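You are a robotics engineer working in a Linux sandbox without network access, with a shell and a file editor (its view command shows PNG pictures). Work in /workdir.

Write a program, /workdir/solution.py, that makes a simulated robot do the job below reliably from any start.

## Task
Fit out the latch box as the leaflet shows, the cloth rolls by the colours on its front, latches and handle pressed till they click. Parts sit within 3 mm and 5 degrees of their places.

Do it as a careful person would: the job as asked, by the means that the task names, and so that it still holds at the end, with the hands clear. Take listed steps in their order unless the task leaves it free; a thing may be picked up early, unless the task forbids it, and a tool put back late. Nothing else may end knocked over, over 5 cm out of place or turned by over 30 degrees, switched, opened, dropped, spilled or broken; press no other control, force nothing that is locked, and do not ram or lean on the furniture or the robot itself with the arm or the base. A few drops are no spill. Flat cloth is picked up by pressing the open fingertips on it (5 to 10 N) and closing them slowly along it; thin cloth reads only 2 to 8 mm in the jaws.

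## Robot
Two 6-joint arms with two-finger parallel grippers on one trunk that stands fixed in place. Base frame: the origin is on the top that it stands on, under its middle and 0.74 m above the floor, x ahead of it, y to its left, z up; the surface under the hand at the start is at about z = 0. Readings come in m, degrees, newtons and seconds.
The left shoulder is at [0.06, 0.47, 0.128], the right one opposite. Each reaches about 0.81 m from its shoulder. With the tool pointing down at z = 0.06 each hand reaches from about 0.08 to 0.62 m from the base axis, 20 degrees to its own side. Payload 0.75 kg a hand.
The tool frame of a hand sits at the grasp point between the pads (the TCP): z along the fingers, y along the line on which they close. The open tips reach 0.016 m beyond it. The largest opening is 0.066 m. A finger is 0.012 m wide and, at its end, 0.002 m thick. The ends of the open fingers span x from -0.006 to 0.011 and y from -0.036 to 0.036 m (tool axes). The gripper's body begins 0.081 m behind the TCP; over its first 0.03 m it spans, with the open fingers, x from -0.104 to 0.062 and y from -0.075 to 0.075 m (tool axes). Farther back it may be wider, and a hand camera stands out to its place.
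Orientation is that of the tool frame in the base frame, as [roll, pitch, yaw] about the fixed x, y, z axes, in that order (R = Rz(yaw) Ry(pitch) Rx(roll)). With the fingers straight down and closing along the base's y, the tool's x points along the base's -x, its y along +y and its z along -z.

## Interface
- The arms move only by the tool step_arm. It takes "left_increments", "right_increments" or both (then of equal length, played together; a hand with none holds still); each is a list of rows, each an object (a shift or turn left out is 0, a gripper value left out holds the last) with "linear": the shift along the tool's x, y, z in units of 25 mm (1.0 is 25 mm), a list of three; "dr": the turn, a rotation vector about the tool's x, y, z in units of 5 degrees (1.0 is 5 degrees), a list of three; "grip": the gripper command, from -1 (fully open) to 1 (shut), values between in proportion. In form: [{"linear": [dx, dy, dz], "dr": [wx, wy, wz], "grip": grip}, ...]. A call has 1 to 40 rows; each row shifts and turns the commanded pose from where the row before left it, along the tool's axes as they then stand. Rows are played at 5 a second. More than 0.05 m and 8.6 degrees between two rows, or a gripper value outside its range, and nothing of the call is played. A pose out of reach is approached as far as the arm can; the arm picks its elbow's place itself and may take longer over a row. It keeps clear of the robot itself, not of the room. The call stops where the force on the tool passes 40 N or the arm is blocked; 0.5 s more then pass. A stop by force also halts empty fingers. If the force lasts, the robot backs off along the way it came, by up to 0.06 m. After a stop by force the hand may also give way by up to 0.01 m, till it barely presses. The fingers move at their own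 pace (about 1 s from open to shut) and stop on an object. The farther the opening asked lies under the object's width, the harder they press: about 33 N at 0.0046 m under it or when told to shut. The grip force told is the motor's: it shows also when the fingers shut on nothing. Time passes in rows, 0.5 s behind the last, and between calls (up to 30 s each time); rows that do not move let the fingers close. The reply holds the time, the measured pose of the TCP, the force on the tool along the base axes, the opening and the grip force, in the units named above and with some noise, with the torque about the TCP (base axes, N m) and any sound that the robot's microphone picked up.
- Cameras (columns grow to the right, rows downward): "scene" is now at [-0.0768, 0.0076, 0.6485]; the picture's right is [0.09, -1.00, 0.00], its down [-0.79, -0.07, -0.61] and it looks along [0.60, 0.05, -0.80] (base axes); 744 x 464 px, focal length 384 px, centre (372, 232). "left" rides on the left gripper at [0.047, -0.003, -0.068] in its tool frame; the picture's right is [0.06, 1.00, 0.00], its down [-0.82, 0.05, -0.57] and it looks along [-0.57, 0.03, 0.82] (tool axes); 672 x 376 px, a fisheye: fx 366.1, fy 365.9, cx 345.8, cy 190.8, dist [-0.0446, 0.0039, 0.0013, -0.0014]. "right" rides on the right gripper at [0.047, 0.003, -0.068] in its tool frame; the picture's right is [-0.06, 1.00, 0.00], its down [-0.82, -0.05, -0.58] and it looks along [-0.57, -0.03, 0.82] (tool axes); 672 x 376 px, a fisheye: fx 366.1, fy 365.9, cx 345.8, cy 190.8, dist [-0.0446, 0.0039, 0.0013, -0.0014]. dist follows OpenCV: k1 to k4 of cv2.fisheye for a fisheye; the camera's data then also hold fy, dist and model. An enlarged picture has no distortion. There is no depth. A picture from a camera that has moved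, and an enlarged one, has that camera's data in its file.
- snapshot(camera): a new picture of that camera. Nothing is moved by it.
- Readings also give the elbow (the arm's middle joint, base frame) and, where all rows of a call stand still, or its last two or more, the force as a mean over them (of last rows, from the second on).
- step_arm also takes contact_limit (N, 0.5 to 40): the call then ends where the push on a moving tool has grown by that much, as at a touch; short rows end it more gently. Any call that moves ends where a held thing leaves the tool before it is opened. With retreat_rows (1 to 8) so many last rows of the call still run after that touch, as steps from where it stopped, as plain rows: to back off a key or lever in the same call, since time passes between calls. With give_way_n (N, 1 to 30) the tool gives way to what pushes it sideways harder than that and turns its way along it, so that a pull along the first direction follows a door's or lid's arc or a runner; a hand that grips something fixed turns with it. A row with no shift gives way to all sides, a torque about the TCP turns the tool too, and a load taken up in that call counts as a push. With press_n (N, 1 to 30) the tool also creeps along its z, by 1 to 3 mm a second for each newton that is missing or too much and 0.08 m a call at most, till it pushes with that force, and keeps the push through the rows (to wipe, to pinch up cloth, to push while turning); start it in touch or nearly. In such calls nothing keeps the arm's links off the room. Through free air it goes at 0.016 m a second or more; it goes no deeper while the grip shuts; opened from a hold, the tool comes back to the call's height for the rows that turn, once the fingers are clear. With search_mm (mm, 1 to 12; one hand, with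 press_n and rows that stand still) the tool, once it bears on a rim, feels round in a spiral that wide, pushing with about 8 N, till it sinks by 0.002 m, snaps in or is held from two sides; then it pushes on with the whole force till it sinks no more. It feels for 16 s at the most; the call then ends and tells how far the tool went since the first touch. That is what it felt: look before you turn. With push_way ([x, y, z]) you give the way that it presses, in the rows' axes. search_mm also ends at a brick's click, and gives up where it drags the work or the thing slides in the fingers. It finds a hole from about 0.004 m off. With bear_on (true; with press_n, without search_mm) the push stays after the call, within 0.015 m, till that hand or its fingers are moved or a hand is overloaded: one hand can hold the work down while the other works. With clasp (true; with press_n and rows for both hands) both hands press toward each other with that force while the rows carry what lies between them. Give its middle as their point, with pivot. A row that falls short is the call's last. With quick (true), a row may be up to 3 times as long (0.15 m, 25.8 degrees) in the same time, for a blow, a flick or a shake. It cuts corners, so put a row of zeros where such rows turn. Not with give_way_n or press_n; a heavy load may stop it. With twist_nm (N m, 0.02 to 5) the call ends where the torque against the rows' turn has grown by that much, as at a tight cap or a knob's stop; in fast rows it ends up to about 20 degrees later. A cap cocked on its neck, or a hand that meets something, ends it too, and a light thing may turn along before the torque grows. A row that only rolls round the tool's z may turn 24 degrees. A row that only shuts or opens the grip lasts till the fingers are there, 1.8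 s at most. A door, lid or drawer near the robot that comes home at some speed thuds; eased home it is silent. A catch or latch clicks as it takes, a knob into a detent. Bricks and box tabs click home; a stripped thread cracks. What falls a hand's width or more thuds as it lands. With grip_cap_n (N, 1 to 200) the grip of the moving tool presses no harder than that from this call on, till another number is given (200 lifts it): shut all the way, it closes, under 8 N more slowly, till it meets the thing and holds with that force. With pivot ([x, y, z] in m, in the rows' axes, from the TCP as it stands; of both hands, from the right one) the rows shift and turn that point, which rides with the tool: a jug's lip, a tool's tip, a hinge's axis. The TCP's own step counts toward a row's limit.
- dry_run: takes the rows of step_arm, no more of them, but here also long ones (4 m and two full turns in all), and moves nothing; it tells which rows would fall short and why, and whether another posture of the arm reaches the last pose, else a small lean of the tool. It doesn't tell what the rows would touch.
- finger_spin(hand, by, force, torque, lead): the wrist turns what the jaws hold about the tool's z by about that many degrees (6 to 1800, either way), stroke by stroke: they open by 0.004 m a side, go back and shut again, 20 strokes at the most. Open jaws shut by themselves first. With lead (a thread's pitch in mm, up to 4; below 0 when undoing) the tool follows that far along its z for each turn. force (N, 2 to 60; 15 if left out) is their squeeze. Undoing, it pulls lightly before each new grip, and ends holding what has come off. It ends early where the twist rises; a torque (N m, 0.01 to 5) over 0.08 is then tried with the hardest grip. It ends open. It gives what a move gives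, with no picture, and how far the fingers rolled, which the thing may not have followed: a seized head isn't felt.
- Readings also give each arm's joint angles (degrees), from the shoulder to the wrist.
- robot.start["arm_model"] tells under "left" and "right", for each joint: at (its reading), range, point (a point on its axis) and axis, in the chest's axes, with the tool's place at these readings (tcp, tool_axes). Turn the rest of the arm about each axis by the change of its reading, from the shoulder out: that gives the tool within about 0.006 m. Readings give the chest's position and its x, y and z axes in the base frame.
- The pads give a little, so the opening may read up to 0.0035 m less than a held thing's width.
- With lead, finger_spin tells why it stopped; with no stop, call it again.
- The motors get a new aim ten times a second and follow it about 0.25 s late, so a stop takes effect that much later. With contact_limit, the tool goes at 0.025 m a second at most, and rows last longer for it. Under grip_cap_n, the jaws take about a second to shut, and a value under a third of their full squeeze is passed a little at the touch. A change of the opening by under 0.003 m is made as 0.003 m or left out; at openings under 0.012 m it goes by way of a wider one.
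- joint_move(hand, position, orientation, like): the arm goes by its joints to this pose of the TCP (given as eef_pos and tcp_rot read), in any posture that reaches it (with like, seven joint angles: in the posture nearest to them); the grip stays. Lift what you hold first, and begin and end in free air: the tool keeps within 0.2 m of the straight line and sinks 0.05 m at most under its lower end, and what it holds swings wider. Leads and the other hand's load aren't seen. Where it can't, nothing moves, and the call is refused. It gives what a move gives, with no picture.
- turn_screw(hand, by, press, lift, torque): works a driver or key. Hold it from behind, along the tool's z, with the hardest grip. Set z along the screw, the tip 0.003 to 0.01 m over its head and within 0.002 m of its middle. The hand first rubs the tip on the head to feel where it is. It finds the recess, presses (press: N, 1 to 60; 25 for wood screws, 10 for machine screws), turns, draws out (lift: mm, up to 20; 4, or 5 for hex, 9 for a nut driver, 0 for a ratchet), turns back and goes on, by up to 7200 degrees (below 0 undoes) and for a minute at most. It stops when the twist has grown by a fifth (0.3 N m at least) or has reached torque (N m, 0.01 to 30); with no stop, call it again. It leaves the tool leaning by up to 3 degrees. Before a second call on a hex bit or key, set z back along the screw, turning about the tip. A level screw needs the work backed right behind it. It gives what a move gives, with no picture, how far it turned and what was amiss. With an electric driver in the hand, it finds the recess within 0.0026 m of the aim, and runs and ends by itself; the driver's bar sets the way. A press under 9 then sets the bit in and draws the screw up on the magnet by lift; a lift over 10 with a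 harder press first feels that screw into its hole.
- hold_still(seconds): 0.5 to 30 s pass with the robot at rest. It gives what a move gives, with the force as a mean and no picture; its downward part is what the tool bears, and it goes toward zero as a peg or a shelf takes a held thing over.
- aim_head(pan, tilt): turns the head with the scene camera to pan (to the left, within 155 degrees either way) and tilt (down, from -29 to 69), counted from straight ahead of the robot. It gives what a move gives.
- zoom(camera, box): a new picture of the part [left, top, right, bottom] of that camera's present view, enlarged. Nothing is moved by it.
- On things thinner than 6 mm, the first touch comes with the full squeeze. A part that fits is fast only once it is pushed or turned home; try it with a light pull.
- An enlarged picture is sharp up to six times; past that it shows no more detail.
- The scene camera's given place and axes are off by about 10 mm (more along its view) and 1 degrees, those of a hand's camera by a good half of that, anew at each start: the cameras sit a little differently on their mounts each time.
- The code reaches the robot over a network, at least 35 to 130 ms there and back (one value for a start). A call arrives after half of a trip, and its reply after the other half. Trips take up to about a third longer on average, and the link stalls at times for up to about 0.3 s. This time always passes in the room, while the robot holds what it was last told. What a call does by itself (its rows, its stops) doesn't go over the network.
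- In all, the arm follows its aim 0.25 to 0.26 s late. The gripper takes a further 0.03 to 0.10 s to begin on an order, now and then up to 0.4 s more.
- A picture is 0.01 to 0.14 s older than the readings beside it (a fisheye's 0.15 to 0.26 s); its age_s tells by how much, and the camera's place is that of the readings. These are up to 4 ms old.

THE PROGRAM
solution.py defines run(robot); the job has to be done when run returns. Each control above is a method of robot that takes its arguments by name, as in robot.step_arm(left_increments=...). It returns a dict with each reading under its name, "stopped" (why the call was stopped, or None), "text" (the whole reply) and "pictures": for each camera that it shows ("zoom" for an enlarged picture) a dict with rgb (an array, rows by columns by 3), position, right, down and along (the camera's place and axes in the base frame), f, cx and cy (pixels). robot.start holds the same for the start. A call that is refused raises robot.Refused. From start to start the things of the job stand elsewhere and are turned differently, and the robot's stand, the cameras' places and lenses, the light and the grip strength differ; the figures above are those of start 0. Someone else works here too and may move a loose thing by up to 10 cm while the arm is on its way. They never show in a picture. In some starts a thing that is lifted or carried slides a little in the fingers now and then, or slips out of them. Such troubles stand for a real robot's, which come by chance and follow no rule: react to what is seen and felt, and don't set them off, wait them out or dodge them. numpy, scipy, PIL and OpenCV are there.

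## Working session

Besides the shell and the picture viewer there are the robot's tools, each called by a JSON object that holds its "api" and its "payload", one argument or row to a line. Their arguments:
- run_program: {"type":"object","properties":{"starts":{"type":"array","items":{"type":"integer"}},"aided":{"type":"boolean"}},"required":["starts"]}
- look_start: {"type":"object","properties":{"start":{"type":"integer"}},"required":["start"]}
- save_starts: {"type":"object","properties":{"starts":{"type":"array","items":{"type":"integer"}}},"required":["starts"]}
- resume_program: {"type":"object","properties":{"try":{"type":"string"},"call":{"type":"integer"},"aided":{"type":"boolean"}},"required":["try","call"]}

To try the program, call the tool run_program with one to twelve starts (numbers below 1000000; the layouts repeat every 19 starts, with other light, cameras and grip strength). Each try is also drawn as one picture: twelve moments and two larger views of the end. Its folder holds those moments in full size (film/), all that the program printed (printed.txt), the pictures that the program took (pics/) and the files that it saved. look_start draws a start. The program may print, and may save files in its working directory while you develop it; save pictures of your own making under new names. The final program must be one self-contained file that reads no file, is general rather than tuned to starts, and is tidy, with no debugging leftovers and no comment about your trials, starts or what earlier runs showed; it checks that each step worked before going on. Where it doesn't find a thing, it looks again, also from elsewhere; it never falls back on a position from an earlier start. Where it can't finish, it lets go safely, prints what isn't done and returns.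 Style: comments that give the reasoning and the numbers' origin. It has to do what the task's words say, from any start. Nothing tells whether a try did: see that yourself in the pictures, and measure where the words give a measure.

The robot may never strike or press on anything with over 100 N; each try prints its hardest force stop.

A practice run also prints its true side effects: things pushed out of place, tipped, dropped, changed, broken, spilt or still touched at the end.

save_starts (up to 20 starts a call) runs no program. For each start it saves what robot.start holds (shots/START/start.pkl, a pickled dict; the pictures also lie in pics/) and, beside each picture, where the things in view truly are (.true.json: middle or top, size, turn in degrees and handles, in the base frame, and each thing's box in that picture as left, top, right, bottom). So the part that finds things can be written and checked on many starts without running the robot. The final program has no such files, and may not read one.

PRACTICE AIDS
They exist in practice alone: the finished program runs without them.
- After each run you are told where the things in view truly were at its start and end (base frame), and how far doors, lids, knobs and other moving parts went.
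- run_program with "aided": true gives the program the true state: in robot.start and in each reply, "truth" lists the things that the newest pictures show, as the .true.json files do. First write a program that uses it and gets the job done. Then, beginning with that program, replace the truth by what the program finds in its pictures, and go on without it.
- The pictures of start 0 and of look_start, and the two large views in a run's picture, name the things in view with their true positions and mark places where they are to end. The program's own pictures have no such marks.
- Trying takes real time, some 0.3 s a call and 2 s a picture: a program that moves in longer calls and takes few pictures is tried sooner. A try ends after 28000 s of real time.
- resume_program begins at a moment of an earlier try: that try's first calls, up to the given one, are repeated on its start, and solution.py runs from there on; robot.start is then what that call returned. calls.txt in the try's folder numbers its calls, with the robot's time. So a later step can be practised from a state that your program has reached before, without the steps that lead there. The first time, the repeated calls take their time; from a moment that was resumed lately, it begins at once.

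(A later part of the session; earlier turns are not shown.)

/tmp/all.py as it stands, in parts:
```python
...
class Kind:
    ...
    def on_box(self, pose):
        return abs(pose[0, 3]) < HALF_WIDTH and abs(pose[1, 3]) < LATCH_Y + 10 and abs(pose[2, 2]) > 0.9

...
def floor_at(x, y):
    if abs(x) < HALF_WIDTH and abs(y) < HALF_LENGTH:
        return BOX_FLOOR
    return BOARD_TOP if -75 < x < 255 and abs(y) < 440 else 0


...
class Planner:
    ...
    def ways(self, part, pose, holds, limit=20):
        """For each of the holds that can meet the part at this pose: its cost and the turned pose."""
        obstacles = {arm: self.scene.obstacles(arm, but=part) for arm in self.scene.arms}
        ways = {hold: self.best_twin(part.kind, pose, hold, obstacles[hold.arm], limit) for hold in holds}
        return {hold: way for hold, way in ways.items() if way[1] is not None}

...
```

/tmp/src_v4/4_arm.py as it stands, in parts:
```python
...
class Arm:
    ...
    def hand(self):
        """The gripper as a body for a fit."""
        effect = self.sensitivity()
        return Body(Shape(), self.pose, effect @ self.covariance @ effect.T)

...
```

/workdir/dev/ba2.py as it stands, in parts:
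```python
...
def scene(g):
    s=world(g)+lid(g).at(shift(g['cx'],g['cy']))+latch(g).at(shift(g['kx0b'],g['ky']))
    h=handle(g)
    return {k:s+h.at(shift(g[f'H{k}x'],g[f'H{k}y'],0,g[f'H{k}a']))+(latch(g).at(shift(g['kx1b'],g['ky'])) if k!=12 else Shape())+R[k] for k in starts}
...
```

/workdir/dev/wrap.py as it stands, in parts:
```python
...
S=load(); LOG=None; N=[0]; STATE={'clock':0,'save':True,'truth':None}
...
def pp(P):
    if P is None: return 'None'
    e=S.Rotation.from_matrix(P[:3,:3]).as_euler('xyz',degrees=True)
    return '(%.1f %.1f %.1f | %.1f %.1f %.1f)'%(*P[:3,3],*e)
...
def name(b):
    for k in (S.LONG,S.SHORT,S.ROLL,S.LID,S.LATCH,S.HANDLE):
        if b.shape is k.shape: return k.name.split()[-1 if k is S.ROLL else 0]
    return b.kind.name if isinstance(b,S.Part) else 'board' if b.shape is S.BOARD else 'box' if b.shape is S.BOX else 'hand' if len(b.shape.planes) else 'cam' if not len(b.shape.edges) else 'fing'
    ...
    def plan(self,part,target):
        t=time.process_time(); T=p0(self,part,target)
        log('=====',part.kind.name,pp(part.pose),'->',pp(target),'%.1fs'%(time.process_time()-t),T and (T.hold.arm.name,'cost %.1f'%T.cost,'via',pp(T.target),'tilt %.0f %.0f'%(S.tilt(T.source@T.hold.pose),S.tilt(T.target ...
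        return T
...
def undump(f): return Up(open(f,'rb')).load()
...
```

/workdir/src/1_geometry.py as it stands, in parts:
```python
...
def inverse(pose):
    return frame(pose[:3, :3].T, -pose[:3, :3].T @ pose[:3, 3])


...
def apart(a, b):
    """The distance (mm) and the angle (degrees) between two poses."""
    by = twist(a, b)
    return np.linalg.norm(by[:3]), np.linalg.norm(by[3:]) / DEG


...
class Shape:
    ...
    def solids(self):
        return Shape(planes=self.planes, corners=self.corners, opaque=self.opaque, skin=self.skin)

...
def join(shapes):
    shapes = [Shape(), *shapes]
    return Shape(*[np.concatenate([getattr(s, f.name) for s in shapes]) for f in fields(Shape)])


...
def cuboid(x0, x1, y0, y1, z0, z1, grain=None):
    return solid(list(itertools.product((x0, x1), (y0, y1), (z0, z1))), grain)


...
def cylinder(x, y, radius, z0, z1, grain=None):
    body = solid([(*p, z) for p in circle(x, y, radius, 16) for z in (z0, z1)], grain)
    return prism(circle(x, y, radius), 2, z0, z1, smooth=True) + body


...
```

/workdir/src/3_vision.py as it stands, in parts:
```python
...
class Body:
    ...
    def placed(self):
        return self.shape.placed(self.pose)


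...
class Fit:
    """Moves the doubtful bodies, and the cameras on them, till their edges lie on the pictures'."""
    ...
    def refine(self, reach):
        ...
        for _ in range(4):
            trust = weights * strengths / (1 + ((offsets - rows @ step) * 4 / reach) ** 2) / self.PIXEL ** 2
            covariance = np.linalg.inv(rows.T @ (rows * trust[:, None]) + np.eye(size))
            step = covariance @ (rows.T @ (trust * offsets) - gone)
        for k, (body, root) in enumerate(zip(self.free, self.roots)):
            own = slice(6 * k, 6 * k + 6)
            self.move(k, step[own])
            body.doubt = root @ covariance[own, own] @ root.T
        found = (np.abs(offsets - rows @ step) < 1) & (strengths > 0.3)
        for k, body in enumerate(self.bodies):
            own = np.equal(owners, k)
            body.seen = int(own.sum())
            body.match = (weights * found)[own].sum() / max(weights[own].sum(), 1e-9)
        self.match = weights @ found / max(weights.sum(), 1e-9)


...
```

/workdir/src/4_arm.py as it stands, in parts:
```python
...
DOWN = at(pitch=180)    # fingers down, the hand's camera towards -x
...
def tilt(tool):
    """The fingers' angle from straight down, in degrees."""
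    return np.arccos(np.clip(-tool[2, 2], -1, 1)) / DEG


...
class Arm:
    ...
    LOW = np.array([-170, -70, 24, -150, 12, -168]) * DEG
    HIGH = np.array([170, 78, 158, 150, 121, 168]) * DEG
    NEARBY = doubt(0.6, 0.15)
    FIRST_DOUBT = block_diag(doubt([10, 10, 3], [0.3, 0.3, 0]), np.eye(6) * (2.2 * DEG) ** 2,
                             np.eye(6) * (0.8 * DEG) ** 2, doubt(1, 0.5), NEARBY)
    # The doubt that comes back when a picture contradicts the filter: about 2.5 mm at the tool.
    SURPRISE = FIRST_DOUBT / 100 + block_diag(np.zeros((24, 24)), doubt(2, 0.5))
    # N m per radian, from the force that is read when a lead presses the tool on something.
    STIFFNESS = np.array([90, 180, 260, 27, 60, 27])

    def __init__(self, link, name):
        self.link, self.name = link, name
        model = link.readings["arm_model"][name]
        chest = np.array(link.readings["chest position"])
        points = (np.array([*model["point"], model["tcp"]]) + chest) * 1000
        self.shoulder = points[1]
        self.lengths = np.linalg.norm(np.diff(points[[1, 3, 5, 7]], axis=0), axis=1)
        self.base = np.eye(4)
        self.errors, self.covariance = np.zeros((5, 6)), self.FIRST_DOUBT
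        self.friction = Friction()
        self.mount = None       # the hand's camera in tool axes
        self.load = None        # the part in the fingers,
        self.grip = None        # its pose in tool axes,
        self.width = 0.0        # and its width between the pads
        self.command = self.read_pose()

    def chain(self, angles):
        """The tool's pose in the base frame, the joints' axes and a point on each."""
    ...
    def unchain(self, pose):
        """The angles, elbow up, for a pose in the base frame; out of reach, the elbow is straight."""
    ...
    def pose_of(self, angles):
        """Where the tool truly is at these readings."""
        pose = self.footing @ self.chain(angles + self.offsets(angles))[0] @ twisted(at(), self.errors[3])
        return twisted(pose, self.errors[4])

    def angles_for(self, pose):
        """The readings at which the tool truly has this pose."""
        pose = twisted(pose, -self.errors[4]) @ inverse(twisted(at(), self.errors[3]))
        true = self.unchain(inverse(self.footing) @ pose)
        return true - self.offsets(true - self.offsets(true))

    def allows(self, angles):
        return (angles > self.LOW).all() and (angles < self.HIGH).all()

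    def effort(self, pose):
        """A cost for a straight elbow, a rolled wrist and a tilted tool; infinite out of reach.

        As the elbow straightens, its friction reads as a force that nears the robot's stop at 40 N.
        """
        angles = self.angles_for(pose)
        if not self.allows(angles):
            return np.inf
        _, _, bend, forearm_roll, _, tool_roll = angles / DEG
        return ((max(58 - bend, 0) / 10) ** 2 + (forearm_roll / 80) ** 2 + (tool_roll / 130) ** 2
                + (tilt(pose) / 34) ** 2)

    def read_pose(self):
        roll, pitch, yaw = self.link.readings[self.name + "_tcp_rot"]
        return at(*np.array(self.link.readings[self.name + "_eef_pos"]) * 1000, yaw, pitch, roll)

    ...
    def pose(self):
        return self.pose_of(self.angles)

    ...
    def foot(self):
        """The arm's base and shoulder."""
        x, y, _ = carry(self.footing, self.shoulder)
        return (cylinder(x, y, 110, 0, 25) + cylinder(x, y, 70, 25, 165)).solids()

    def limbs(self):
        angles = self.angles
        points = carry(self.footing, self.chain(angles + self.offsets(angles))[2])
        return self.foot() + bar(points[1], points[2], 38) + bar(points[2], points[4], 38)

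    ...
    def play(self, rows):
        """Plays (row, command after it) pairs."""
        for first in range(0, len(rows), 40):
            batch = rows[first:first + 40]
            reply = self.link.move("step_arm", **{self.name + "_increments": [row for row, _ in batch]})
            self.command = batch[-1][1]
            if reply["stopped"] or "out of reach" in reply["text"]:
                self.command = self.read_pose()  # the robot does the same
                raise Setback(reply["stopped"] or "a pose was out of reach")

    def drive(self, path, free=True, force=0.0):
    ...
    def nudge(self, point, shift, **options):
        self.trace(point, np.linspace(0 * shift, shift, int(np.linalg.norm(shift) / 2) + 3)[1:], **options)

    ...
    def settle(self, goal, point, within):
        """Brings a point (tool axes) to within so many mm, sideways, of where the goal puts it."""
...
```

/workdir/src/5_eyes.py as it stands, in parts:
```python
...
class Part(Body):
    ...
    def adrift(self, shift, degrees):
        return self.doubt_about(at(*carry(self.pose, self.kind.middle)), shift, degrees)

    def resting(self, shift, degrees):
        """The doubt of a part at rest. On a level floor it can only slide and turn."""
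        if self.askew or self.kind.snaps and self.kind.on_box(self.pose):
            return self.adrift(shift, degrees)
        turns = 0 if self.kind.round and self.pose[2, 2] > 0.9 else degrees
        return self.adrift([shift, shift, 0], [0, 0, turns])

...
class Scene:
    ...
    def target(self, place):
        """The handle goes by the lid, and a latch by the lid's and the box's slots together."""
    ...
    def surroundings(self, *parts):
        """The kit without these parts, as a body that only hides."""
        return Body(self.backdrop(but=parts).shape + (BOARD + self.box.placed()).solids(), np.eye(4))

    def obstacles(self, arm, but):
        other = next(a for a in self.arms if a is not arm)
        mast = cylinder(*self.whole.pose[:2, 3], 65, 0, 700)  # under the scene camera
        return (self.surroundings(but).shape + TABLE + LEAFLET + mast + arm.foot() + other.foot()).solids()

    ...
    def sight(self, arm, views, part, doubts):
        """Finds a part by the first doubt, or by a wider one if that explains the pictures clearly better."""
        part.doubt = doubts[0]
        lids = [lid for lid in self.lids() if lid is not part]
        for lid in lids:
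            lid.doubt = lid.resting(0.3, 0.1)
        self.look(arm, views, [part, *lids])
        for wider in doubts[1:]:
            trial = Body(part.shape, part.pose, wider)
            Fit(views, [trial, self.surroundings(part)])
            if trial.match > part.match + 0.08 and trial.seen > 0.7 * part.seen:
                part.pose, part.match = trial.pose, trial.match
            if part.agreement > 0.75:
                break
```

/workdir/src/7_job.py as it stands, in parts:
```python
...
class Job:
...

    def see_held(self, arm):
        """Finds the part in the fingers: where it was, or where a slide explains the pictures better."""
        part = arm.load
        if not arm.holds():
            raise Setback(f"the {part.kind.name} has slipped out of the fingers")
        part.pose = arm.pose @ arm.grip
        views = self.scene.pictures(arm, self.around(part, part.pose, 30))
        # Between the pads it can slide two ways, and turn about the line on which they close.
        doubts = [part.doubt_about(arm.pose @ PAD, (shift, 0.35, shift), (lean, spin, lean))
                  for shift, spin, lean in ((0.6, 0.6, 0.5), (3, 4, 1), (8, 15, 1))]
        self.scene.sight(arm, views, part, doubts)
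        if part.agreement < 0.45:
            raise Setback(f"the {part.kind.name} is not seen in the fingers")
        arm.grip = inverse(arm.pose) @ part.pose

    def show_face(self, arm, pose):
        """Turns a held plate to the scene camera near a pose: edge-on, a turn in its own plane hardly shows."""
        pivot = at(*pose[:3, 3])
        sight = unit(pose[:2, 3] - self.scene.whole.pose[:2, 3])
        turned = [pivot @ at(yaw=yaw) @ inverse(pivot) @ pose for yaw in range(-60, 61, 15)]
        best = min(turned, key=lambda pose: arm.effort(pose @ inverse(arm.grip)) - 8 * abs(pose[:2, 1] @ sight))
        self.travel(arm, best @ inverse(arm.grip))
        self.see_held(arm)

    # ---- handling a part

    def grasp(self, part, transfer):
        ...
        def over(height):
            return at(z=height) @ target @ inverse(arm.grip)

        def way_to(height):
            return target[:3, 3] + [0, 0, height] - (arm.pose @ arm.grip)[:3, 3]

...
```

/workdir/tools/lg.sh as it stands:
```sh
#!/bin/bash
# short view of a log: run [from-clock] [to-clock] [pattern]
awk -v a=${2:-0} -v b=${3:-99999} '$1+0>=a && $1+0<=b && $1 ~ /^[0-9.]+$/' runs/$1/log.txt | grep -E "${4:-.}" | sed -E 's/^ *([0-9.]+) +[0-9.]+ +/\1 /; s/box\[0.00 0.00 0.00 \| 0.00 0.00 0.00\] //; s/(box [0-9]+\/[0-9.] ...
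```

```bash
cd /workdir; W=200 tools/lg.sh 020_start48 1221 1222 "." | head; W=200 tools/lg.sh 020_start42 1555 1640 "=====|PRINT|sight|slid|heard|fit" | cut -c1-200; grep -h "fit 148" runs/020_start48/log.txt | cut -c1-100
```

```text
1221.2 put/nudge/trace r n=3 to (-1.1 142.2 112.2 | 179.2 11.7 -90.2) off [0.13 0.61 1.90 | 0.36 -0.10 0.02] F [-1. -4. -0.] load (-1.0 143.8 72.4 | 0.2 0.0 0.0)
1221.2 fit 148 look W0 0.67/0.67/0.60 1.3s cam[-0.27 -0.29 -0.05 | -0.17 0.10 0.00] box 474/0.64 board 169/0.74 latch 92/0.63[-0.41 -0.54 0.08 | -0.20 0.13 0.06] lid 845/0.68[-0.05 0.37 0.00 | -0.00 0
1221.2 slid? 92/0.62 [-0.00 -0.31 -0.03 | -0.61 0.05 0.06]
1221.2 slid? 90/0.71 [0.22 30.07 11.77 | 55.41 -0.22 -0.32]
1221.2 sight latch (-1.2 173.4 84.3 | 55.4 0 -0.2) 0.71 
1570.9 fit 177 look W0 0.79/0.79 0.9s cam[0.32 0.04 -0.41 | 0.06 0.08 -0.02] box 664/0.82 board 2012/0.83 latch 82/0.74[0.09 -0.00 -0.32 | -0.06 0.09 0.06] lid 948/0.64[0.08 0.08 0.00 | 0.00 0.00 -0.0
1570.9 slid? 58/0.88 [-0.02 -0.60 -0.49 | -0.46 0.08 0.17]
1570.9 sight latch (-0.3 -144.4 71.1 | 0.2 -0.1 179.8) 0.88 
1576.1 fit 178 look W0 0.75/0.75 0.6s cam[0.28 0.03 -0.14 | 0.02 0.02 -0.00] box 152/0.65 board 514/0.86 latch 90/0.58[-0.01 -0.34 0.79 | 0.08 0.04 0.09] lid 258/0.54[-0.29 0.60 0.00 | 0.00 0.00 -0.06
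1576.1 slid? 89/0.52 [-0.80 -0.39 0.25 | -0.39 1.54 2.36]
1576.1 slid? 85/0.74 [-0.08 -12.62 1.20 | -20.37 -0.32 0.12]
1576.1 sight latch (-0.4 -157.3 73.1 | 20.5 0.2 -179.9) 0.74 
1592.7 fit 179 look W0 0.53/0.53/0.53 1.8s cam[0.03 -0.38 0.11 | 0.02 0.07 -0.01] box 625/0.45 board 266/0.57 latch 12/0.58 latch 178/0.46[0.15 0.34 -0.20 | -0.42 -0.08 0.15] lid 1291/0.54[0.28 0.10 0
1592.7 slid? 175/0.56 [0.19 7.69 4.58 | 5.19 -0.06 0.02]
1592.7 slid? 174/0.86 [-0.65 4.22 -0.93 | 13.43 0.23 -0.41]
1592.7 sight latch (-2.7 152.4 103.9 | -17.9 -0.4 179.8) 0.86 
1601.2 fit 180 look W0 0.61/0.60/0.61 1.6s cam[-0.02 -0.30 -0.20 | -0.07 0.07 0.00] box 540/0.69 board 211/0.58 latch 195/0.75[0.00 -0.56 -0.35 | 0.32 0.17 0.03] lid 1236/0.55[0.08 -0.03 0.00 | -0.00 
1601.2 slid? 194/0.72 [0.00 0.03 -0.00 | 0.31 0.15 0.04]
1601.2 sight latch (-0.7 142.1 91.1 | -0.5 -0.1 -180.0) 0.75 
1611.4 fit 181 look W0 0.62/0.62/0.62 1.6s cam[0.00 0.11 0.03 | -0.04 0.07 -0.09] box 699/0.72 board 215/0.68 latch 147/0.69[-0.03 -0.26 0.06 | -0.08 0.08 -0.01] lid 1139/0.53[-0.30 0.31 0.00 | -0.00 
1611.4 slid? 88/0.55 [0.47 2.46 -5.14 | 0.17 -0.40 -0.12]
1611.4 slid? 90/0.71 [0.74 10.31 -4.47 | 12.85 -0.41 0.07]
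1611.4 sight latch (0.1 141.8 71.7 | -0.3 -0.4 -179.9) 0.69 
1617.0 << step_arm None ['heard: snap']
1621.9 fit 182 look W0 0.59/0.58/0.58 1.4s cam[-0.10 0.12 0.04 | 0.00 0.04 0.02] box 763/0.58 board 273/0.66 latch 131/0.78[-0.23 0.52 0.27 | -0.14 -0.06 0.02] lid 1217/0.53[-0.18 0.59 0.00 | -0.00 -0
1621.9 slid? 132/0.88 [-0.32 1.71 0.42 | 2.82 0.21 0.10]
1621.9 sight latch (-0.8 145.3 71.5 | -3.5 -0.4 -179.9) 0.88 
1621.9 ===== latch (59.8 -400.0 11.4 | 0.0 0.0 -0.8) -> (-0.1 -142.7 70.5 | 0.0 0.0 0.0) 1.8s ('right', 'cost 0.7', 'via', '(-0.1 -142.7 70.5 | 0.0 0.0 0.0)', 'tilt 12 12', 'bend 123 83')
1639.1 fit 183 look W0 0.84/0.84 0.6s cam[-0.18 0.45 -0.00 | -0.13 -0.07 -0.07] box 133/0.78 board 2262/0.83 latch 121/0.95[-0.17 -0.04 0.00 | 0.00 0.00 0.16] lid[0.00 0.00 0.00 | 0.00 0.00 0.00]
1639.1 slid? 121/0.95 [-0.02 0.05 0.00 | -0.00 -0.00 0.41]
1639.1 sight latch (59.6 -400.0 11.4 | 0.0 0 -0.7) 0.95 
1221.2 280.3 fit 148 look W0 0.67/0.67/0.60 1.3s cam[-0.27 -0.29 -0.05 | -0.17 0.10 0.00] box 474/0.
```

```bash
cd /workdir; python - <<'E'
import cv2,numpy as np
ims=[cv2.imread(f) for f in ('runs/020_start48/f148.jpg','runs/020_start42/f178.jpg')]
print([i.shape for i in ims])
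a=ims[0]; b=ims[1]
w=max(a.shape[1],b.shape[1]); 
out=np.hstack([cv2.resize(a,None,fx=.8,fy=.8), np.pad(cv2.resize(b,None,fx=.8,fy=.8),((0,cv2.resize(a,None,fx=.8,fy=.8).shape[0]-cv2.resize(b,None,fx=.8,fy=.8).shape[0]),(0,0),(0,0)))])
cv2.imwrite('/tmp/a.jpg',out)
E
```

```text
[(1260, 1116, 3), (564, 1008, 3)]
```

View /tmp/a.jpg

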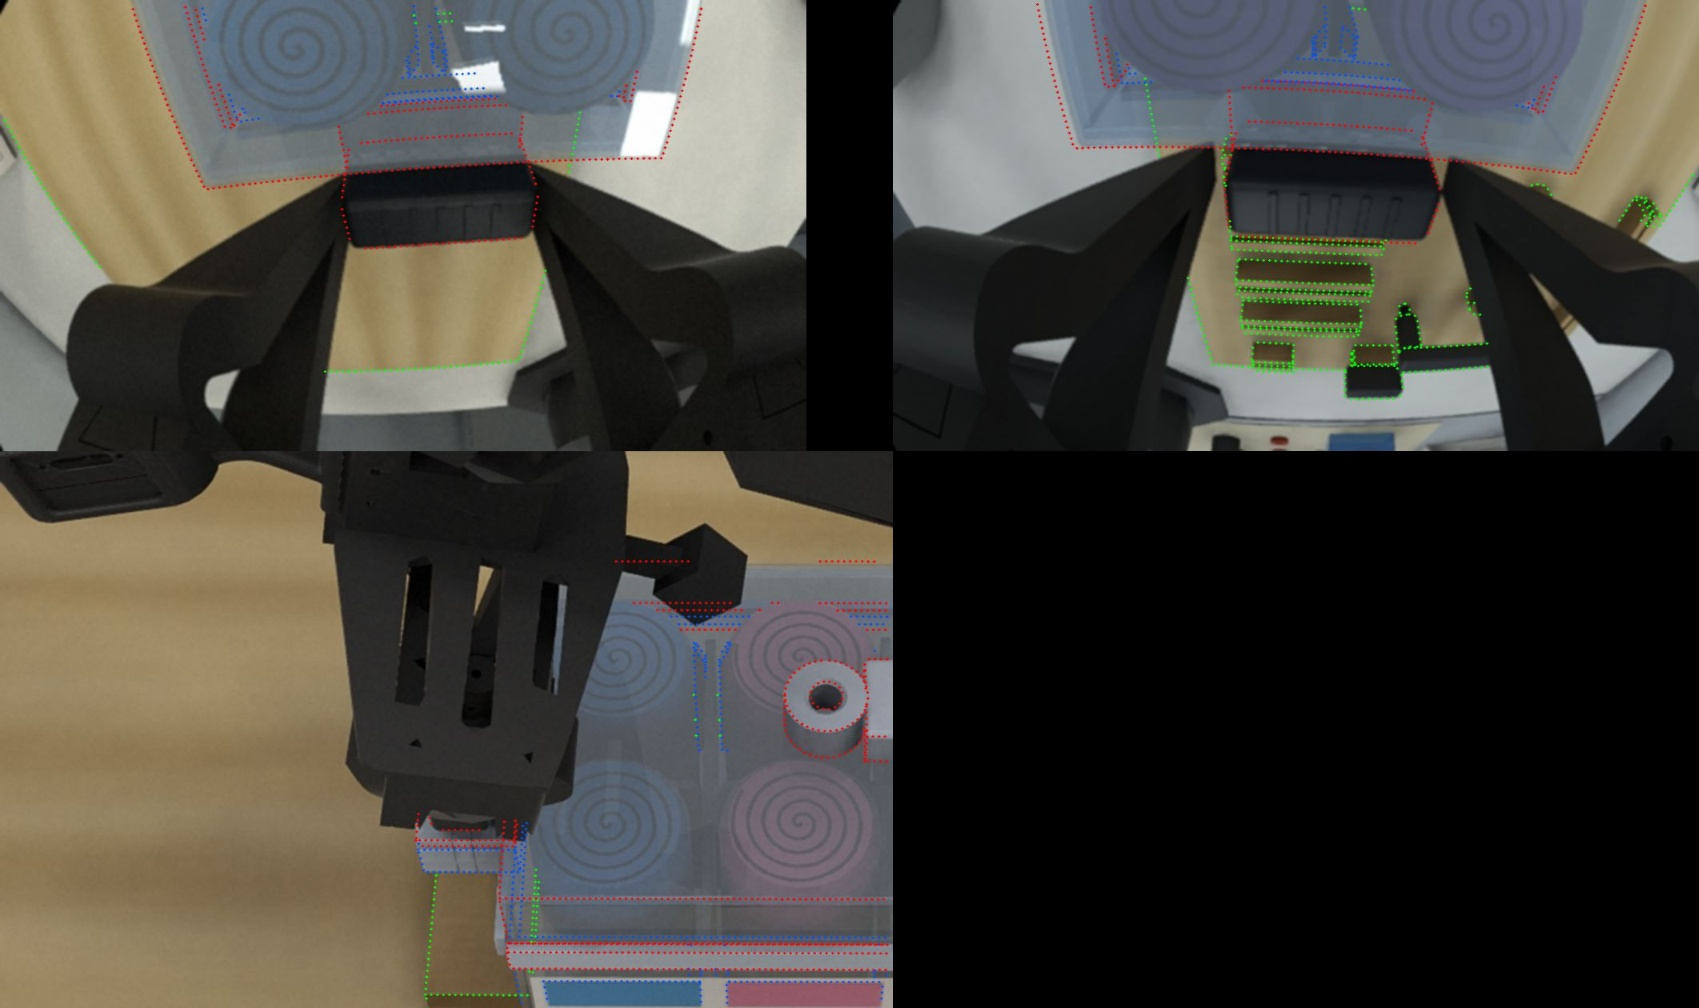

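```bash
cd /workdir; cp -r src /tmp/src_v5; python - <<'E'
import re
def sub(f,a,b):
    s=open(f).read(); assert s.count(a)==1,(f,a,s.count(a)); open(f,'w').write(s.replace(a,b))
A='src/4_arm.py'; V='src/3_vision.py'; Y='src/5_eyes.py'; J='src/7_job.py'
sub(A,'''    STIFFNESS = np.array([90, 180, 260, 27, 60, 27])
''','''    STIFFNESS = np.array([90, 180, 260, 27, 60, 27])
    MAST = np.array([-80, 0])  # the scene camera's, in the base frame
''')
sub(A,'''        self.command = self.read_pose()

    def chain''','''        self.stops = []         # the poses at which the robot has cut a move short
        self.command = self.read_pose()

    def chain''')
sub(A,'''    def allows(self, angles):
        return (angles > self.LOW).all() and (angles < self.HIGH).all()
''','''    def allows(self, angles):
        """Whether the joints have these angles, and the robot lets the forearm so near the mast."""
        heading, lean, bend = angles[:3]
        way, mast = np.array([np.cos(heading), np.sin(heading)]), self.MAST - self.shoulder[:2]
        reach = min(self.lengths[:2] @ np.sin([lean, lean + bend]), max(mast @ way, 0))
        return (angles > self.LOW).all() and (angles < self.HIGH).all() and np.linalg.norm(mast - reach * way) > 118
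''')
sub(A,'''        """A cost for a straight elbow, a rolled wrist and a tilted tool; infinite out of reach.

        As the elbow straightens, its friction reads as a force that nears the robot's stop at 40 N.
        """''','''        """A cost for a straight elbow, a rolled wrist, a tilted tool and a pose near a past stop.

        As the elbow straightens, its friction reads as a force that nears the robot's stop at 40 N.
        """''')
sub(A,'''        return ((max(58 - bend, 0) / 10) ** 2 + (forearm_roll / 80) ** 2 + (tool_roll / 130) ** 2
                + (tilt(pose) / 34) ** 2)''','''        return ((max(58 - bend, 0) / 8) ** 2 + (forearm_roll / 80) ** 2 + (tool_roll / 130) ** 2 + (tilt(pose) / 34) ** 2
                + sum(3 * np.exp(-(np.divide(apart(pose, stop), (50, 40)) ** 2).sum()) for stop in self.stops))''')
sub(A,'''    def limbs(self):''','''    def keep_out(self):
        """The room round the arm's foot and the mast that dry runs deny the hand.

        The robot goes by its readings, so each piece lies off by what those are off near it.
        """
        def as_read(shape, x, y):
            angles = self.unchain(at(x, y, 50) @ DOWN)
            return shape.solids().placed(self.pose_of(angles) @ inverse(self.chain(angles)[0]))

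        x, y, _ = self.shoulder
        return (as_read(cuboid(x - 108, x + 108, y - 108, y + 108, -20, 80), x + 160, y)
                + as_read(cylinder(*self.MAST, 80, 0, 700) + cuboid(-130, 50, -62, 62, -20, 90), 90, 0))

    def limbs(self):''')
sub(A,'''                self.command = self.read_pose()  # the robot does the same
''','''                self.command = self.read_pose()  # the robot does the same
                self.stops.append(self.pose)
''')
sub(Y,'''        other = next(a for a in self.arms if a is not arm)
        mast = cylinder(*self.whole.pose[:2, 3], 65, 0, 700)  # under the scene camera
        return (self.surroundings(but).shape + TABLE + LEAFLET + mast + arm.foot() + other.foot()).solids()''',
'''        feet = join(each.foot() for each in self.arms)
        return (self.surroundings(but).shape + TABLE + LEAFLET + feet + arm.keep_out()).solids()''')
sub(V,'''        found = (np.abs(offsets''','''        self.strain = ((gone + step) ** 2).sum()  # the square of the way gone, in standard deviations
        found = (np.abs(offsets''')
sub(Y,'''            Fit(views, [trial, self.surroundings(part)])
            if trial.match > part.match + 0.08 and trial.seen > 0.7 * part.seen:''','''            strain = Fit(views, [trial, self.surroundings(part)]).strain
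            # A few edges fit somewhere by chance, so the farther it went the more it has to gain.
            if trial.seen > 0.7 * part.seen and trial.match > part.match + 0.07 + 1.5 * strain / trial.seen:''')
sub(Y,'''        if self.askew or self.kind.snaps and self.kind.on_box(self.pose):
            return self.adrift(shift, degrees)
''','''        if self.askew:
            return self.adrift(shift, degrees)
        if self.kind.snaps and self.kind.on_box(self.pose):
            return self.adrift(shift, min(degrees, 2.5))  # its holes let it lean by twice that
''')
sub(J,'''    def see_held(self, arm):
        """Finds the part in the fingers: where it was, or where a slide explains the pictures better."""''','''    def see_held(self, arm, guided=False):
        """Finds the part in the fingers: where it was, or where a slide explains the pictures better."""''')
sub(J,'''        # Between the pads it can slide two ways, and turn about the line on which they close.
''','''        # Between the pads it can slide two ways and turn about the line on which they close,
        # though not far once it is down in its guides.
''')
sub(J,'''        self.scene.sight(arm, views, part, doubts)
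        if part.agreement < 0.45:''','''        self.scene.sight(arm, views, part, doubts[:2] if guided else doubts)
        if part.agreement < 0.45:''')
sub(J,'''            self.see_held(arm)
            arm.settle(over(3), arm.grip[:3, 3], 0.7)
        arm.nudge(arm.grip[:3, 3], way_to(0), free=False, force=2)
        self.see_held(arm)''','''            self.see_held(arm, guided=True)
            arm.settle(over(3), arm.grip[:3, 3], 0.7)
        arm.nudge(arm.grip[:3, 3], way_to(0), free=False, force=2)
        self.see_held(arm, guided=depth > 0)''')
E
ls runs/020_start45/*.pkl runs/020_start48/*.pkl | tr '\n' ' '; grep -h "=====" runs/020_start{42,45,48,52}/log.txt | grep -E "latch|handle" | cut -c1-220
```

```text
runs/020_start45/rec.pkl runs/020_start45/setback1086.pkl runs/020_start45/setback1517.pkl runs/020_start45/setback1704.pkl runs/020_start45/setback1786.pkl runs/020_start45/setback1970.pkl runs/020_start45/setback2050.pkl runs/020_start45/setback2227.pkl runs/020_start45/setback2433.pkl runs/020_start45/setback2602.pkl runs/020_start45/setback2784.pkl runs/020_start45/setback2968.pkl runs/020_start45/setback3149.pkl runs/020_start45/setback3331.pkl runs/020_start45/setback3509.pkl runs/020_start45/setback3522.pkl runs/020_start45/survey007.pkl runs/020_start45/survey134.pkl runs/020_start45/survey137.pkl runs/020_start45/survey174.pkl runs/020_start45/survey176.pkl runs/020_start45/survey178.pkl runs/020_start45/survey180.pkl runs/020_start45/survey182.pkl runs/020_start45/survey184.pkl runs/020_start45/survey186.pkl runs/020_start45/survey188.pkl runs/020_start45/survey190.pkl runs/020_start48/rec.pkl runs/020_start48/setback1225.pkl runs/020_start48/setback1234.pkl runs/020_start48/setback1272.pkl runs/020_start48/setback1344.pkl runs/020_start48/setback1382.pkl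 runs/020_start48/setback1419.pkl runs/020_start48/setback1457.pkl runs/020_start48/setback1494.pkl runs/020_start48/setback1530.pkl runs/020_start48/setback1566.pkl runs/020_start48/setback1604.pkl runs/020_start48/setback1644.pkl runs/020_start48/setback1681.pkl runs/020_start48/setback1717.pkl runs/020_start48/setback1755.pkl runs/020_start48/setback1762.pkl runs/020_start48/survey007.pkl runs/020_start48/survey136.pkl runs/020_start48/survey156.pkl runs/020_start48/survey159.pkl runs/020_start48/survey162.pkl runs/020_start48/survey165.pkl runs/020_start48/survey168.pkl runs/020_start48/survey171.pkl runs/020_start48/survey174.pkl runs/020_start48/survey177.pkl runs/020_start48/survey180.pkl runs/020_start48/survey183.pkl 1430.8 318.5 ===== latch (-19.8 -386.8 13.4 | 58.2 -7.6 169.1) -> (0.4 142.0 70.5 | 0.0 0.0 -0.1) 18.1s ('right', 'cost 1.9', 'via', '(-0.1 -144.2 70.5 | 0.0 0.0 -0.1)', 'tilt 35 24', 'bend 102 94')
1509.7 344.6 ===== latch (-0.1 -143.8 72.0 | -0.2 0.1 -0.2) -> (0.3 142.1 70.5 | 0.0 0.0 -0.1) 15.5s ('right', 'cost 0.7', 'via', '(-0.1 -144.1 70.5 | 0.0 0.0 -0.1)', 'tilt 12 12', 'bend 83 84')
1549.5 352.9 ===== latch (-0.4 -143.8 71.9 | 0.3 -0.1 -0.4) -> (0.2 142.1 70.5 | 0.0 0.0 -0.1) 1.7s ('left', 'cost 4.7', 'via', '(0.2 142.1 70.5 | 0.0 0.0 179.9)', 'tilt 12 12', 'bend 53 117')
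1621.9 365.7 ===== latch (59.8 -400.0 11.4 | 0.0 0.0 -0.8) -> (-0.1 -142.7 70.5 | 0.0 0.0 0.0) 1.8s ('right', 'cost 0.7', 'via', '(-0.1 -142.7 70.5 | 0.0 0.0 0.0)', 'tilt 12 12', 'bend 123 83')
1690.9 378.5 ===== handle (116.7 -331.0 10.0 | 0.0 0.0 92.5) -> (-0.4 0.9 113.0 | 0.0 0.0 0.2) 0.9s ('right', 'cost 3.0', 'via', '(-0.4 0.9 113.0 | 0.0 0.0 0.2)', 'tilt 35 35', 'bend 120 63')
1181.5 292.2 ===== latch (-20.3 -400.0 11.4 | 0.0 0.0 -0.4) -> (-0.1 144.0 70.5 | 0.0 0.0 -0.0) 21.8s ('right', 'cost 6.6', 'via', '(-145.0 -178.0 8.0 | -90.0 0.0 0.0)', 'tilt 55 35', 'bend 123 86')
1250.1 309.2 ===== latch (-146.5 -176.5 8.0 | -90.0 0.0 -1.4) -> (-0.1 144.0 70.5 | 0.0 0.0 -0.0) 10.9s ('left', 'cost 6.1', 'via', '(-0.1 144.0 70.5 | 0.0 0.0 -0.0)', 'tilt 45 45', 'bend 74 123')
1341.6 324.5 ===== latch (-0.3 143.3 71.4 | -0.3 -0.1 -0.3) -> (0.1 143.6 70.5 | 0.0 0.0 -0.1) 1.9s ('left', 'cost 0.5', 'via', '(0.1 143.6 70.5 | 0.0 0.0 179.9)', 'tilt 12 12', 'bend 99 99')
1375.8 333.2 ===== latch (59.8 -400.0 11.4 | 0.0 0.0 -0.4) -> (-0.5 -142.4 70.5 | 0.0 0.0 -0.0) 1.7s ('right', 'cost 1.0', 'via', '(-0.5 -142.4 70.5 | 0.0 0.0 -0.0)', 'tilt 12 12', 'bend 127 103')
1445.8 362.0 ===== handle (131.4 -357.8 17.7 | 19.7 90.0 0.0) -> (-0.1 0.9 113.0 | 0.0 0.0 0.2) 18.7s ('right', 'cost 9.4', 'via', '(-0.1 0.9 113.0 | 0.0 0.0 0.2)', 'tilt 0 90', 'bend 102 79')
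1704.5 464.4 ===== handle (-44.3 -67.0 12.9 | -2.0 0.1 9.9) -> (-0.3 0.8 113.0 | 0.0 0.0 0.0) 1.5s None
1786.7 508.6 ===== handle (-139.7 -397.0 30.2 | 92.4 63.5 112.3) -> (-0.3 0.8 113.0 | 0.0 0.0 0.0) 4.9s None
2050.0 629.9 ===== handle (-142.1 -388.5 24.4 | 66.2 62.3 84.4) -> (-0.3 0.8 113.0 | 0.0 0.0 0.0) 0.8s None
2405.1 799.6 ===== handle (-137.6 -393.7 32.9 | 91.0 59.6 106.4) -> (-0.3 0.8 113.0 | 0.0 0.0 0.0) 8.9s ('right', 'cost 12.0', 'via', '(-145.0 -192.0 7.7 | -90.0 90.0 0.0)', 'tilt 25 55', 'bend 141 112')
2602.5 878.1 ===== handle (-138.9 -393.7 30.1 | 85.9 61.0 102.0) -> (-0.3 0.8 113.0 | 0.0 0.0 0.0) 3.9s None
2784.4 963.6 ===== handle (-138.9 -394.1 29.7 | 86.3 61.4 102.9) -> (-0.3 0.8 113.0 | 0.0 0.0 0.0) 4.3s None
3149.4 1130.6 ===== handle (-44.2 -66.9 12.9 | -2.0 -0.6 9.5) -> (-0.3 0.8 113.0 | 0.0 0.0 0.0) 1.2s None
3331.2 1219.6 ===== handle (-138.3 -393.3 29.9 | 85.2 60.6 100.3) -> (-0.3 0.8 113.0 | 0.0 0.0 0.0) 4.9s None
3509.1 1297.6 ===== handle (-138.8 -395.8 32.9 | 95.6 62.1 114.6) -> (-0.3 0.8 113.0 | 0.0 0.0 0.0) 3.4s None
1149.3 270.6 ===== latch (-20.3 -400.0 11.4 | 0.0 0.0 -0.2) -> (-1.2 143.0 70.5 | 0.0 0.0 0.2) 16.4s ('right', 'cost 10.5', 'via', '(-1.2 143.0 70.5 | 0.0 0.0 0.2)', 'tilt 12 12', 'bend 142 38')
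1314.5 311.1 ===== latch (-21.0 -400.5 11.4 | 0.0 0.0 0.3) -> (-1.0 143.1 70.5 | 0.0 0.0 0.2) 14.2s ('right', 'cost 10.4', 'via', '(-1.0 143.1 70.5 | 0.0 0.0 0.2)', 'tilt 12 12', 'bend 142 39')
1351.3 327.9 ===== latch (-20.9 -400.5 11.4 | 0.0 0.0 0.3) -> (-1.0 143.1 70.5 | 0.0 0.0 0.2) 13.6s ('right', 'cost 10.5', 'via', '(-1.0 143.1 70.5 | 0.0 0.0 0.2)', 'tilt 12 12', 'bend 142 38')
1389.0 345.8 ===== latch (-21.0 -400.4 11.4 | 0.0 0.0 0.2) -> (-1.0 143.1 70.5 | 0.0 0.0 0.2) 14.8s ('right', 'cost 10.4', 'via', '(-1.0 143.1 70.5 | 0.0 0.0 0.2)', 'tilt 12 12', 'bend 142 38')
1426.0 362.5 ===== latch (-21.0 -400.4 11.4 | 0.0 0.0 0.3) -> (-1.0 143.1 70.5 | 0.0 0.0 0.2) 14.1s ('right', 'cost 10.4', 'via', '(-1.0 143.1 70.5 | 0.0 0.0 0.2)', 'tilt 12 12', 'bend 142 38')
1464.0 380.4 ===== latch (-21.0 -400.5 11.4 | 0.0 0.0 0.3) -> (-1.0 143.1 70.5 | 0.0 0.0 0.2) 15.2s ('right', 'cost 10.4', 'via', '(-1.0 143.1 70.5 | 0.0 0.0 0.2)', 'tilt 12 12', 'bend 142 38')
1501.8 396.9 ===== latch (-21.0 -400.4 11.4 | 0.0 0.0 0.4) -> (-1.0 143.1 70.5 | 0.0 0.0 0.2) 13.6s ('right', 'cost 10.4', 'via', '(-1.0 143.1 70.5 | 0.0 0.0 0.2)', 'tilt 12 12', 'bend 142 38')
1537.7 412.6 ===== latch (-21.0 -400.4 11.4 | 0.0 0.0 0.3) -> (-1.0 143.1 70.5 | 0.0 0.0 0.2) 13.0s ('right', 'cost 10.4', 'via', '(-1.0 143.1 70.5 | 0.0 0.0 0.2)', 'tilt 12 12', 'bend 142 39')
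1573.2 431.0 ===== latch (-21.0 -400.5 11.4 | 0.0 0.0 0.2) -> (-1.0 143.1 70.5 | 0.0 0.0 0.2) 15.5s ('right', 'cost 10.4', 'via', '(-1.0 143.1 70.5 | 0.0 0.0 0.2)', 'tilt 12 12', 'bend 142 39')
1611.0 449.7 ===== latch (-21.0 -400.5 11.4 | 0.0 0.0 0.3) -> (-1.0 143.1 70.5 | 0.0 0.0 0.2) 15.9s ('right', 'cost 10.4', 'via', '(-1.0 143.1 70.5 | 0.0 0.0 0.2)', 'tilt 12 12', 'bend 142 39')
1650.9 467.5 ===== latch (-21.0 -400.4 11.4 | 0.0 0.0 0.4) -> (-1.0 143.0 70.5 | 0.0 0.0 0.2) 14.9s ('right', 'cost 10.4', 'via', '(-1.0 143.0 70.5 | 0.0 0.0 0.2)', 'tilt 12 12', 'bend 142 39')
1688.1 484.1 ===== latch (-21.0 -400.5 11.4 | 0.0 0.0 0.2) -> (-1.0 143.0 70.5 | 0.0 0.0 0.2) 13.9s ('right', 'cost 10.4', 'via', '(-1.0 143.0 70.5 | 0.0 0.0 0.2)', 'tilt 12 12', 'bend 142 39')
1724.3 502.5 ===== latch (-20.9 -400.5 11.4 | 0.0 0.0 0.4) -> (-1.0 143.0 70.5 | 0.0 0.0 0.2) 15.4s ('right', 'cost 10.4', 'via', '(-1.0 143.0 70.5 | 0.0 0.0 0.2)', 'tilt 12 12', 'bend 142 39')
1275.4 308.5 ===== latch (-20.3 -399.9 11.4 | 0.0 0.0 -0.4) -> (0.9 143.7 70.5 | 0.0 0.0 -0.2) 25.2s ('right', 'cost 6.7', 'via', '(-145.0 -178.0 8.0 | -90.0 0.0 0.0)', 'tilt 55 35', 'bend 123 86')
1353.5 324.7 ===== latch (-143.3 -177.2 8.0 | -90.0 -0.0 0.7) -> (0.9 143.7 70.5 | 0.0 0.0 -0.2) 11.4s ('left', 'cost 6.4', 'via', '(0.9 143.7 70.5 | 0.0 0.0 -0.2)', 'tilt 35 55', 'bend 65 131')
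1443.2 335.5 ===== latch (1.0 143.6 71.7 | -0.0 0.1 -0.1) -> (0.8 143.7 70.5 | 0.0 0.0 -0.2) 1.6s ('left', 'cost 0.5', 'via', '(0.8 143.7 70.5 | 0.0 0.0 179.8)', 'tilt 12 12', 'bend 101 101')
1481.5 344.4 ===== latch (59.7 -400.0 11.4 | 0.0 0.0 -0.5) -> (-0.3 -142.4 70.5 | 0.0 0.0 -0.1) 1.6s ('right', 'cost 1.0', 'via', '(-0.3 -142.4 70.5 | 0.0 0.0 -0.1)', 'tilt 12 12', 'bend 128 103')
1554.1 355.8 ===== handle (108.1 -290.2 10.0 | 0.0 0.0 39.7) -> (0.0 0.7 113.0 | 0.0 0.0 0.0) 1.3s ('right', 'cost 0.9', 'via', '(0.0 0.7 113.0 | 0.0 0.0 0.0)', 'tilt 12 12', 'bend 108 63')
```

```bash
cd /workdir; cat > /tmp/pl.py <<'E'
import sys; sys.path.insert(0,'/workdir/dev')
from wrap import *
def show(job,part,target,n=3):
    keep=part.pose
    for _ in range(n):
        t=time.process_time(); T=job.planner.plan(part,target)
        if not T: print('  none'); break
        h=T.hold
        print('  ',h.arm.name,'w',h.width,'cost %.1f'%T.cost,'to',pp(T.target),'tilt %.0f %.0f'%(S.tilt(T.source@h.pose),S.tilt(T.target@h.pose)),'bend %.0f %.0f'%tuple(np.degrees(h.arm.angles_for(P@h.pose)[2]) for P in (T.source,T.target)),'tool',pp(T.target@h.pose),'%.0fs'%(time.process_time()-t))
        if part.kind.apart(T.target,target)[0]<5: break
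        part.pose=T.target
    part.pose=keep
def get(f):
    job=undump(f)[0]
    for a in job.arms: a.stops=[]; a.load=None
    return job
job=get('runs/020_start48/setback1225.pkl'); sc=job.scene
L=[p for p in sc.parts if p.kind is S.LATCH]
for p,st in zip(L,S.LATCH_STANDS): p.pose=st
print('48 near, far'); [show(job,p,sc.target(sc.steps[7][0])) for p in L]
job=get('runs/020_start45/setback1517.pkl'); sc=job.scene
H=[p for p in sc.parts if p.kind is S.HANDLE][0]; sc.steps[8][0].part=None; H.fitted=False
H.pose=S.at(131.4,-357.8,17.7,0,90,19.7); print('45 handle'); show(job,H,sc.target(sc.steps[8][0]))
L=[p for p in sc.parts if p.kind is S.LATCH]
for p,st in zip(L,S.LATCH_STANDS): p.pose=st; p.fitted=False
for pl in sc.steps[7]: pl.part=None
print('45 latch'); show(job,L[0],sc.target(sc.steps[7][0]))
E
python /tmp/pl.py
```

```text
48 near, far
   right w 43.8 cost 14.1 to (-1.1 143.1 70.5 | 0.0 0.0 0.2) tilt 12 12 bend 141 39 tool (-1.1 142.7 111.2 | -180.0 12.0 -89.8) 15s
   right w 43.8 cost 13.9 to (-1.1 143.1 70.5 | 0.0 0.0 0.2) tilt 12 12 bend 128 39 tool (-1.1 142.7 111.2 | -180.0 12.0 -89.8) 17s
45 handle
   right w 12.4 cost 12.7 to (-0.3 0.8 113.0 | 0.0 0.0 0.0) tilt 24 90 bend 112 102 tool (-11.3 -1.7 155.3 | -90.0 -0.0 -66.0) 16s
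45 latch
  none
```

```bash
cd /workdir; python - <<'E'
exec(open('/tmp/pl.py').read().split("job=get('runs/020_start48")[0])
for run in ('020_start45/setback1517','020_start48/setback1225'):
    job=get(f'runs/{run}.pkl'); sc=job.scene
    H=[p for p in sc.parts if p.kind is S.HANDLE][0]; sc.steps[8][0].part=None; H.fitted=False; H.pose=S.HANDLE_STAND
    L=[p for p in sc.parts if p.kind is S.LATCH]
    for p,st in zip(L,S.LATCH_STANDS): p.pose=st; p.fitted=False
    for pl in sc.steps[7]: pl.part=None
    print(run,'near->left'); show(job,L[0],sc.target(sc.steps[7][0]))
    print('far->left'); show(job,L[1],sc.target(sc.steps[7][0]))
    L[1].pose=sc.target(sc.steps[7][0]); L[1].fitted=True; sc.steps[7][0].part=L[1]
    print('near->right'); show(job,L[0],sc.target(sc.steps[7][1]))
E
```

```text
020_start45/setback1517 near->left
  none
far->left
   right w 43.8 cost 7.5 to (140.0 -178.0 18.0 | -90.0 0.0 0.0) tilt 70 20 bend 125 64 tool (140.0 -143.7 29.0 | -180.0 -20.0 -90.0) 22s
   left w 43.8 cost 10.3 to (-0.5 143.9 70.5 | 0.0 0.0 0.1) tilt 55 35 bend 44 117 tool (-0.5 152.9 107.5 | 180.0 -35.0 -89.9) 18s
near->right
   right w 43.8 cost 1.4 to (-0.1 -142.3 70.5 | 0.0 0.0 0.1) tilt 12 12 bend 141 103 tool (-0.1 -142.8 111.2 | 180.0 12.0 -89.9) 1s
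020_start48/setback1225 near->left
   right w 43.8 cost 14.1 to (-1.1 143.1 70.5 | 0.0 0.0 0.2) tilt 12 12 bend 141 39 tool (-1.1 142.7 111.2 | -180.0 12.0 -89.8) 15s
far->left
   right w 43.8 cost 13.9 to (-1.1 143.1 70.5 | 0.0 0.0 0.2) tilt 12 12 bend 128 39 tool (-1.1 142.7 111.2 | -180.0 12.0 -89.8) 17s
near->right
   right w 43.8 cost 1.3 to (0.1 -143.1 70.5 | 0.0 0.0 0.2) tilt 12 12 bend 141 112 tool (0.1 -143.5 111.2 | -180.0 12.0 -89.8) 1s
```

```bash
cd /workdir; cat > /tmp/pl2.py <<'E'
exec(open('/tmp/pl.py').read().split("job=get('runs/020_start48")[0])
for run in ('020_start45/setback1517','020_start48/setback1225'):
    job=get(f'runs/{run}.pkl'); sc=job.scene; P=job.planner
    H=[p for p in sc.parts if p.kind is S.HANDLE][0]; sc.steps[8][0].part=None; H.fitted=False; H.pose=S.HANDLE_STAND
    L=[p for p in sc.parts if p.kind is S.LATCH]
    for p,st in zip(L,S.LATCH_STANDS): p.pose=st; p.fitted=False
    for pl in sc.steps[7]: pl.part=None
    holds=P.holds(S.LATCH)
    def nm(h): 
        k=holds.index(h); return '%s g%d %d'%(h.arm.name[0],k//15%4,S.LEANS[k%15])
    def pr(tag,part,pose,f=lambda h:True): print(tag,' | '.join('%s %.1f'%(nm(h),w[0]) for h,w in P.ways(part,pose,holds,40).items() if f(h)))
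    print(run)
    g0=lambda h:h.width==43.8
    pr('near',L[0],L[0].pose,g0); pr('far',L[1],L[1].pose,g0); pr('slot',L[0],sc.target(sc.steps[7][0]))
    for x,y in ((-145,-150),(-145,-90),(-120,-120),(-110,-90),(140,-90),(140,-150)):
        pr(f'haven {x} {y}',L[0],S.at(x,y,S.floor_at(x,y),180)@S.LATCH_LYING,g0)
E
python /tmp/pl2.py
```

```text
020_start45/setback1517
near r g0 0 1.2 | r g0 12 1.1 | r g0 -12 2.0 | r g0 24 3.3
far r g0 0 0.4 | r g0 12 0.7 | r g0 -12 0.4 | r g0 24 1.4 | r g0 -24 0.7 | r g0 35 2.3 | r g0 -35 1.3 | r g0 45 3.2 | r g0 -45 2.0 | r g0 55 4.4 | r g0 70 6.3
slot l g0 0 2.0 | l g0 12 0.3 | l g0 -12 1.4 | l g0 24 0.7 | l g0 -24 1.6 | l g0 35 1.5 | l g0 -35 2.0 | l g0 45 2.7 | l g0 -45 2.7 | l g0 55 4.5 | l g0 -55 3.8 | l g0 70 7.2 | l g0 -70 6.0 | l g2 0 10.6 | l g2 12 10.2 | l g2 24 9.9 | l g2 35 9.7 | l g2 45 9.6 | l g2 55 9.5 | l g2 -55 11.1 | l g2 70 9.4 | l g2 -70 10.2 | l g3 0 10.4 | l g3 -12 9.8 | l g3 -24 9.3 | l g3 -35 9.0 | l g3 -45 8.8 | l g3 55 11.4 | l g3 -55 8.7 | l g3 70 10.7 | l g3 -70 8.5
haven -145 -150 r g0 55 2.4 | r g0 70 1.1 | r g0 90 0.0 | l g0 -70 7.6
haven -145 -90 r g0 90 0.0 | l g0 -90 19.3
haven -120 -120 
haven -110 -90 
haven 140 -90 r g0 70 9.5 | r g0 -70 8.9 | r g0 90 0.2 | r g0 -90 1.1 | l g0 -35 5.5 | l g0 -45 3.9 | l g0 55 6.1 | l g0 -55 6.1
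haven 140 -150 r g0 55 8.0 | r g0 -55 8.0 | r g0 70 1.2 | r g0 -70 2.2 | r g0 90 0.2 | r g0 -90 1.1 | l g0 -35 8.3 | l g0 -45 16.2
020_start48/setback1225
near r g0 0 0.5 | r g0 12 1.0 | r g0 -12 0.4 | r g0 24 1.7 | r g0 -24 0.7 | r g0 35 2.5 | r g0 -35 1.2 | r g0 45 3.4 | r g0 -45 2.0 | r g0 55 4.4
far r g0 0 0.4 | r g0 12 0.8 | r g0 -12 0.4 | r g0 24 1.5 | r g0 -24 0.7 | r g0 35 2.3 | r g0 -35 1.3 | r g0 45 3.2 | r g0 -45 2.0 | r g0 55 4.2 | r g0 70 6.1
slot r g0 12 13.1 | l g0 0 1.9 | l g0 12 0.2 | l g0 -12 1.5 | l g0 24 0.6 | l g0 -24 1.7 | l g0 35 1.4 | l g0 -35 2.1 | l g0 45 2.7 | l g0 -45 2.8 | l g0 55 4.6 | l g0 -55 4.1 | l g0 70 7.6 | l g0 -70 6.4 | l g0 90 11.3 | l g2 0 11.2 | l g2 12 10.6 | l g2 24 10.3 | l g2 35 10.1 | l g2 45 9.9 | l g2 -45 11.6 | l g2 55 9.8 | l g2 -55 10.8 | l g2 70 9.8 | l g3 0 10.9 | l g3 -12 10.1 | l g3 -24 9.6 | l g3 -35 9.3 | l g3 45 11.8 | l g3 -45 9.1 | l g3 55 11.1 | l g3 -55 8.9 | l g3 70 10.5 | l g3 -70 8.7
haven -145 -150 r g0 55 2.4 | r g0 70 1.1 | r g0 90 0.0 | l g0 -45 3.4 | l g0 -55 6.2
haven -145 -90 r g0 70 1.1 | r g0 90 0.0 | l g0 -70 3.5
haven -120 -120 
haven -110 -90 
haven 140 -90 r g0 55 9.3 | r g0 -55 9.3 | r g0 70 1.2 | r g0 -70 2.4 | r g0 90 0.1 | r g0 -90 1.2 | l g0 -35 6.6 | l g0 -45 11.0
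haven 140 -150 r g0 -35 9.8 | r g0 -45 5.4 | r g0 55 2.5 | r g0 -55 3.7 | r g0 70 1.2 | r g0 -70 2.3 | r g0 90 0.2 | r g0 -90 1.1
```

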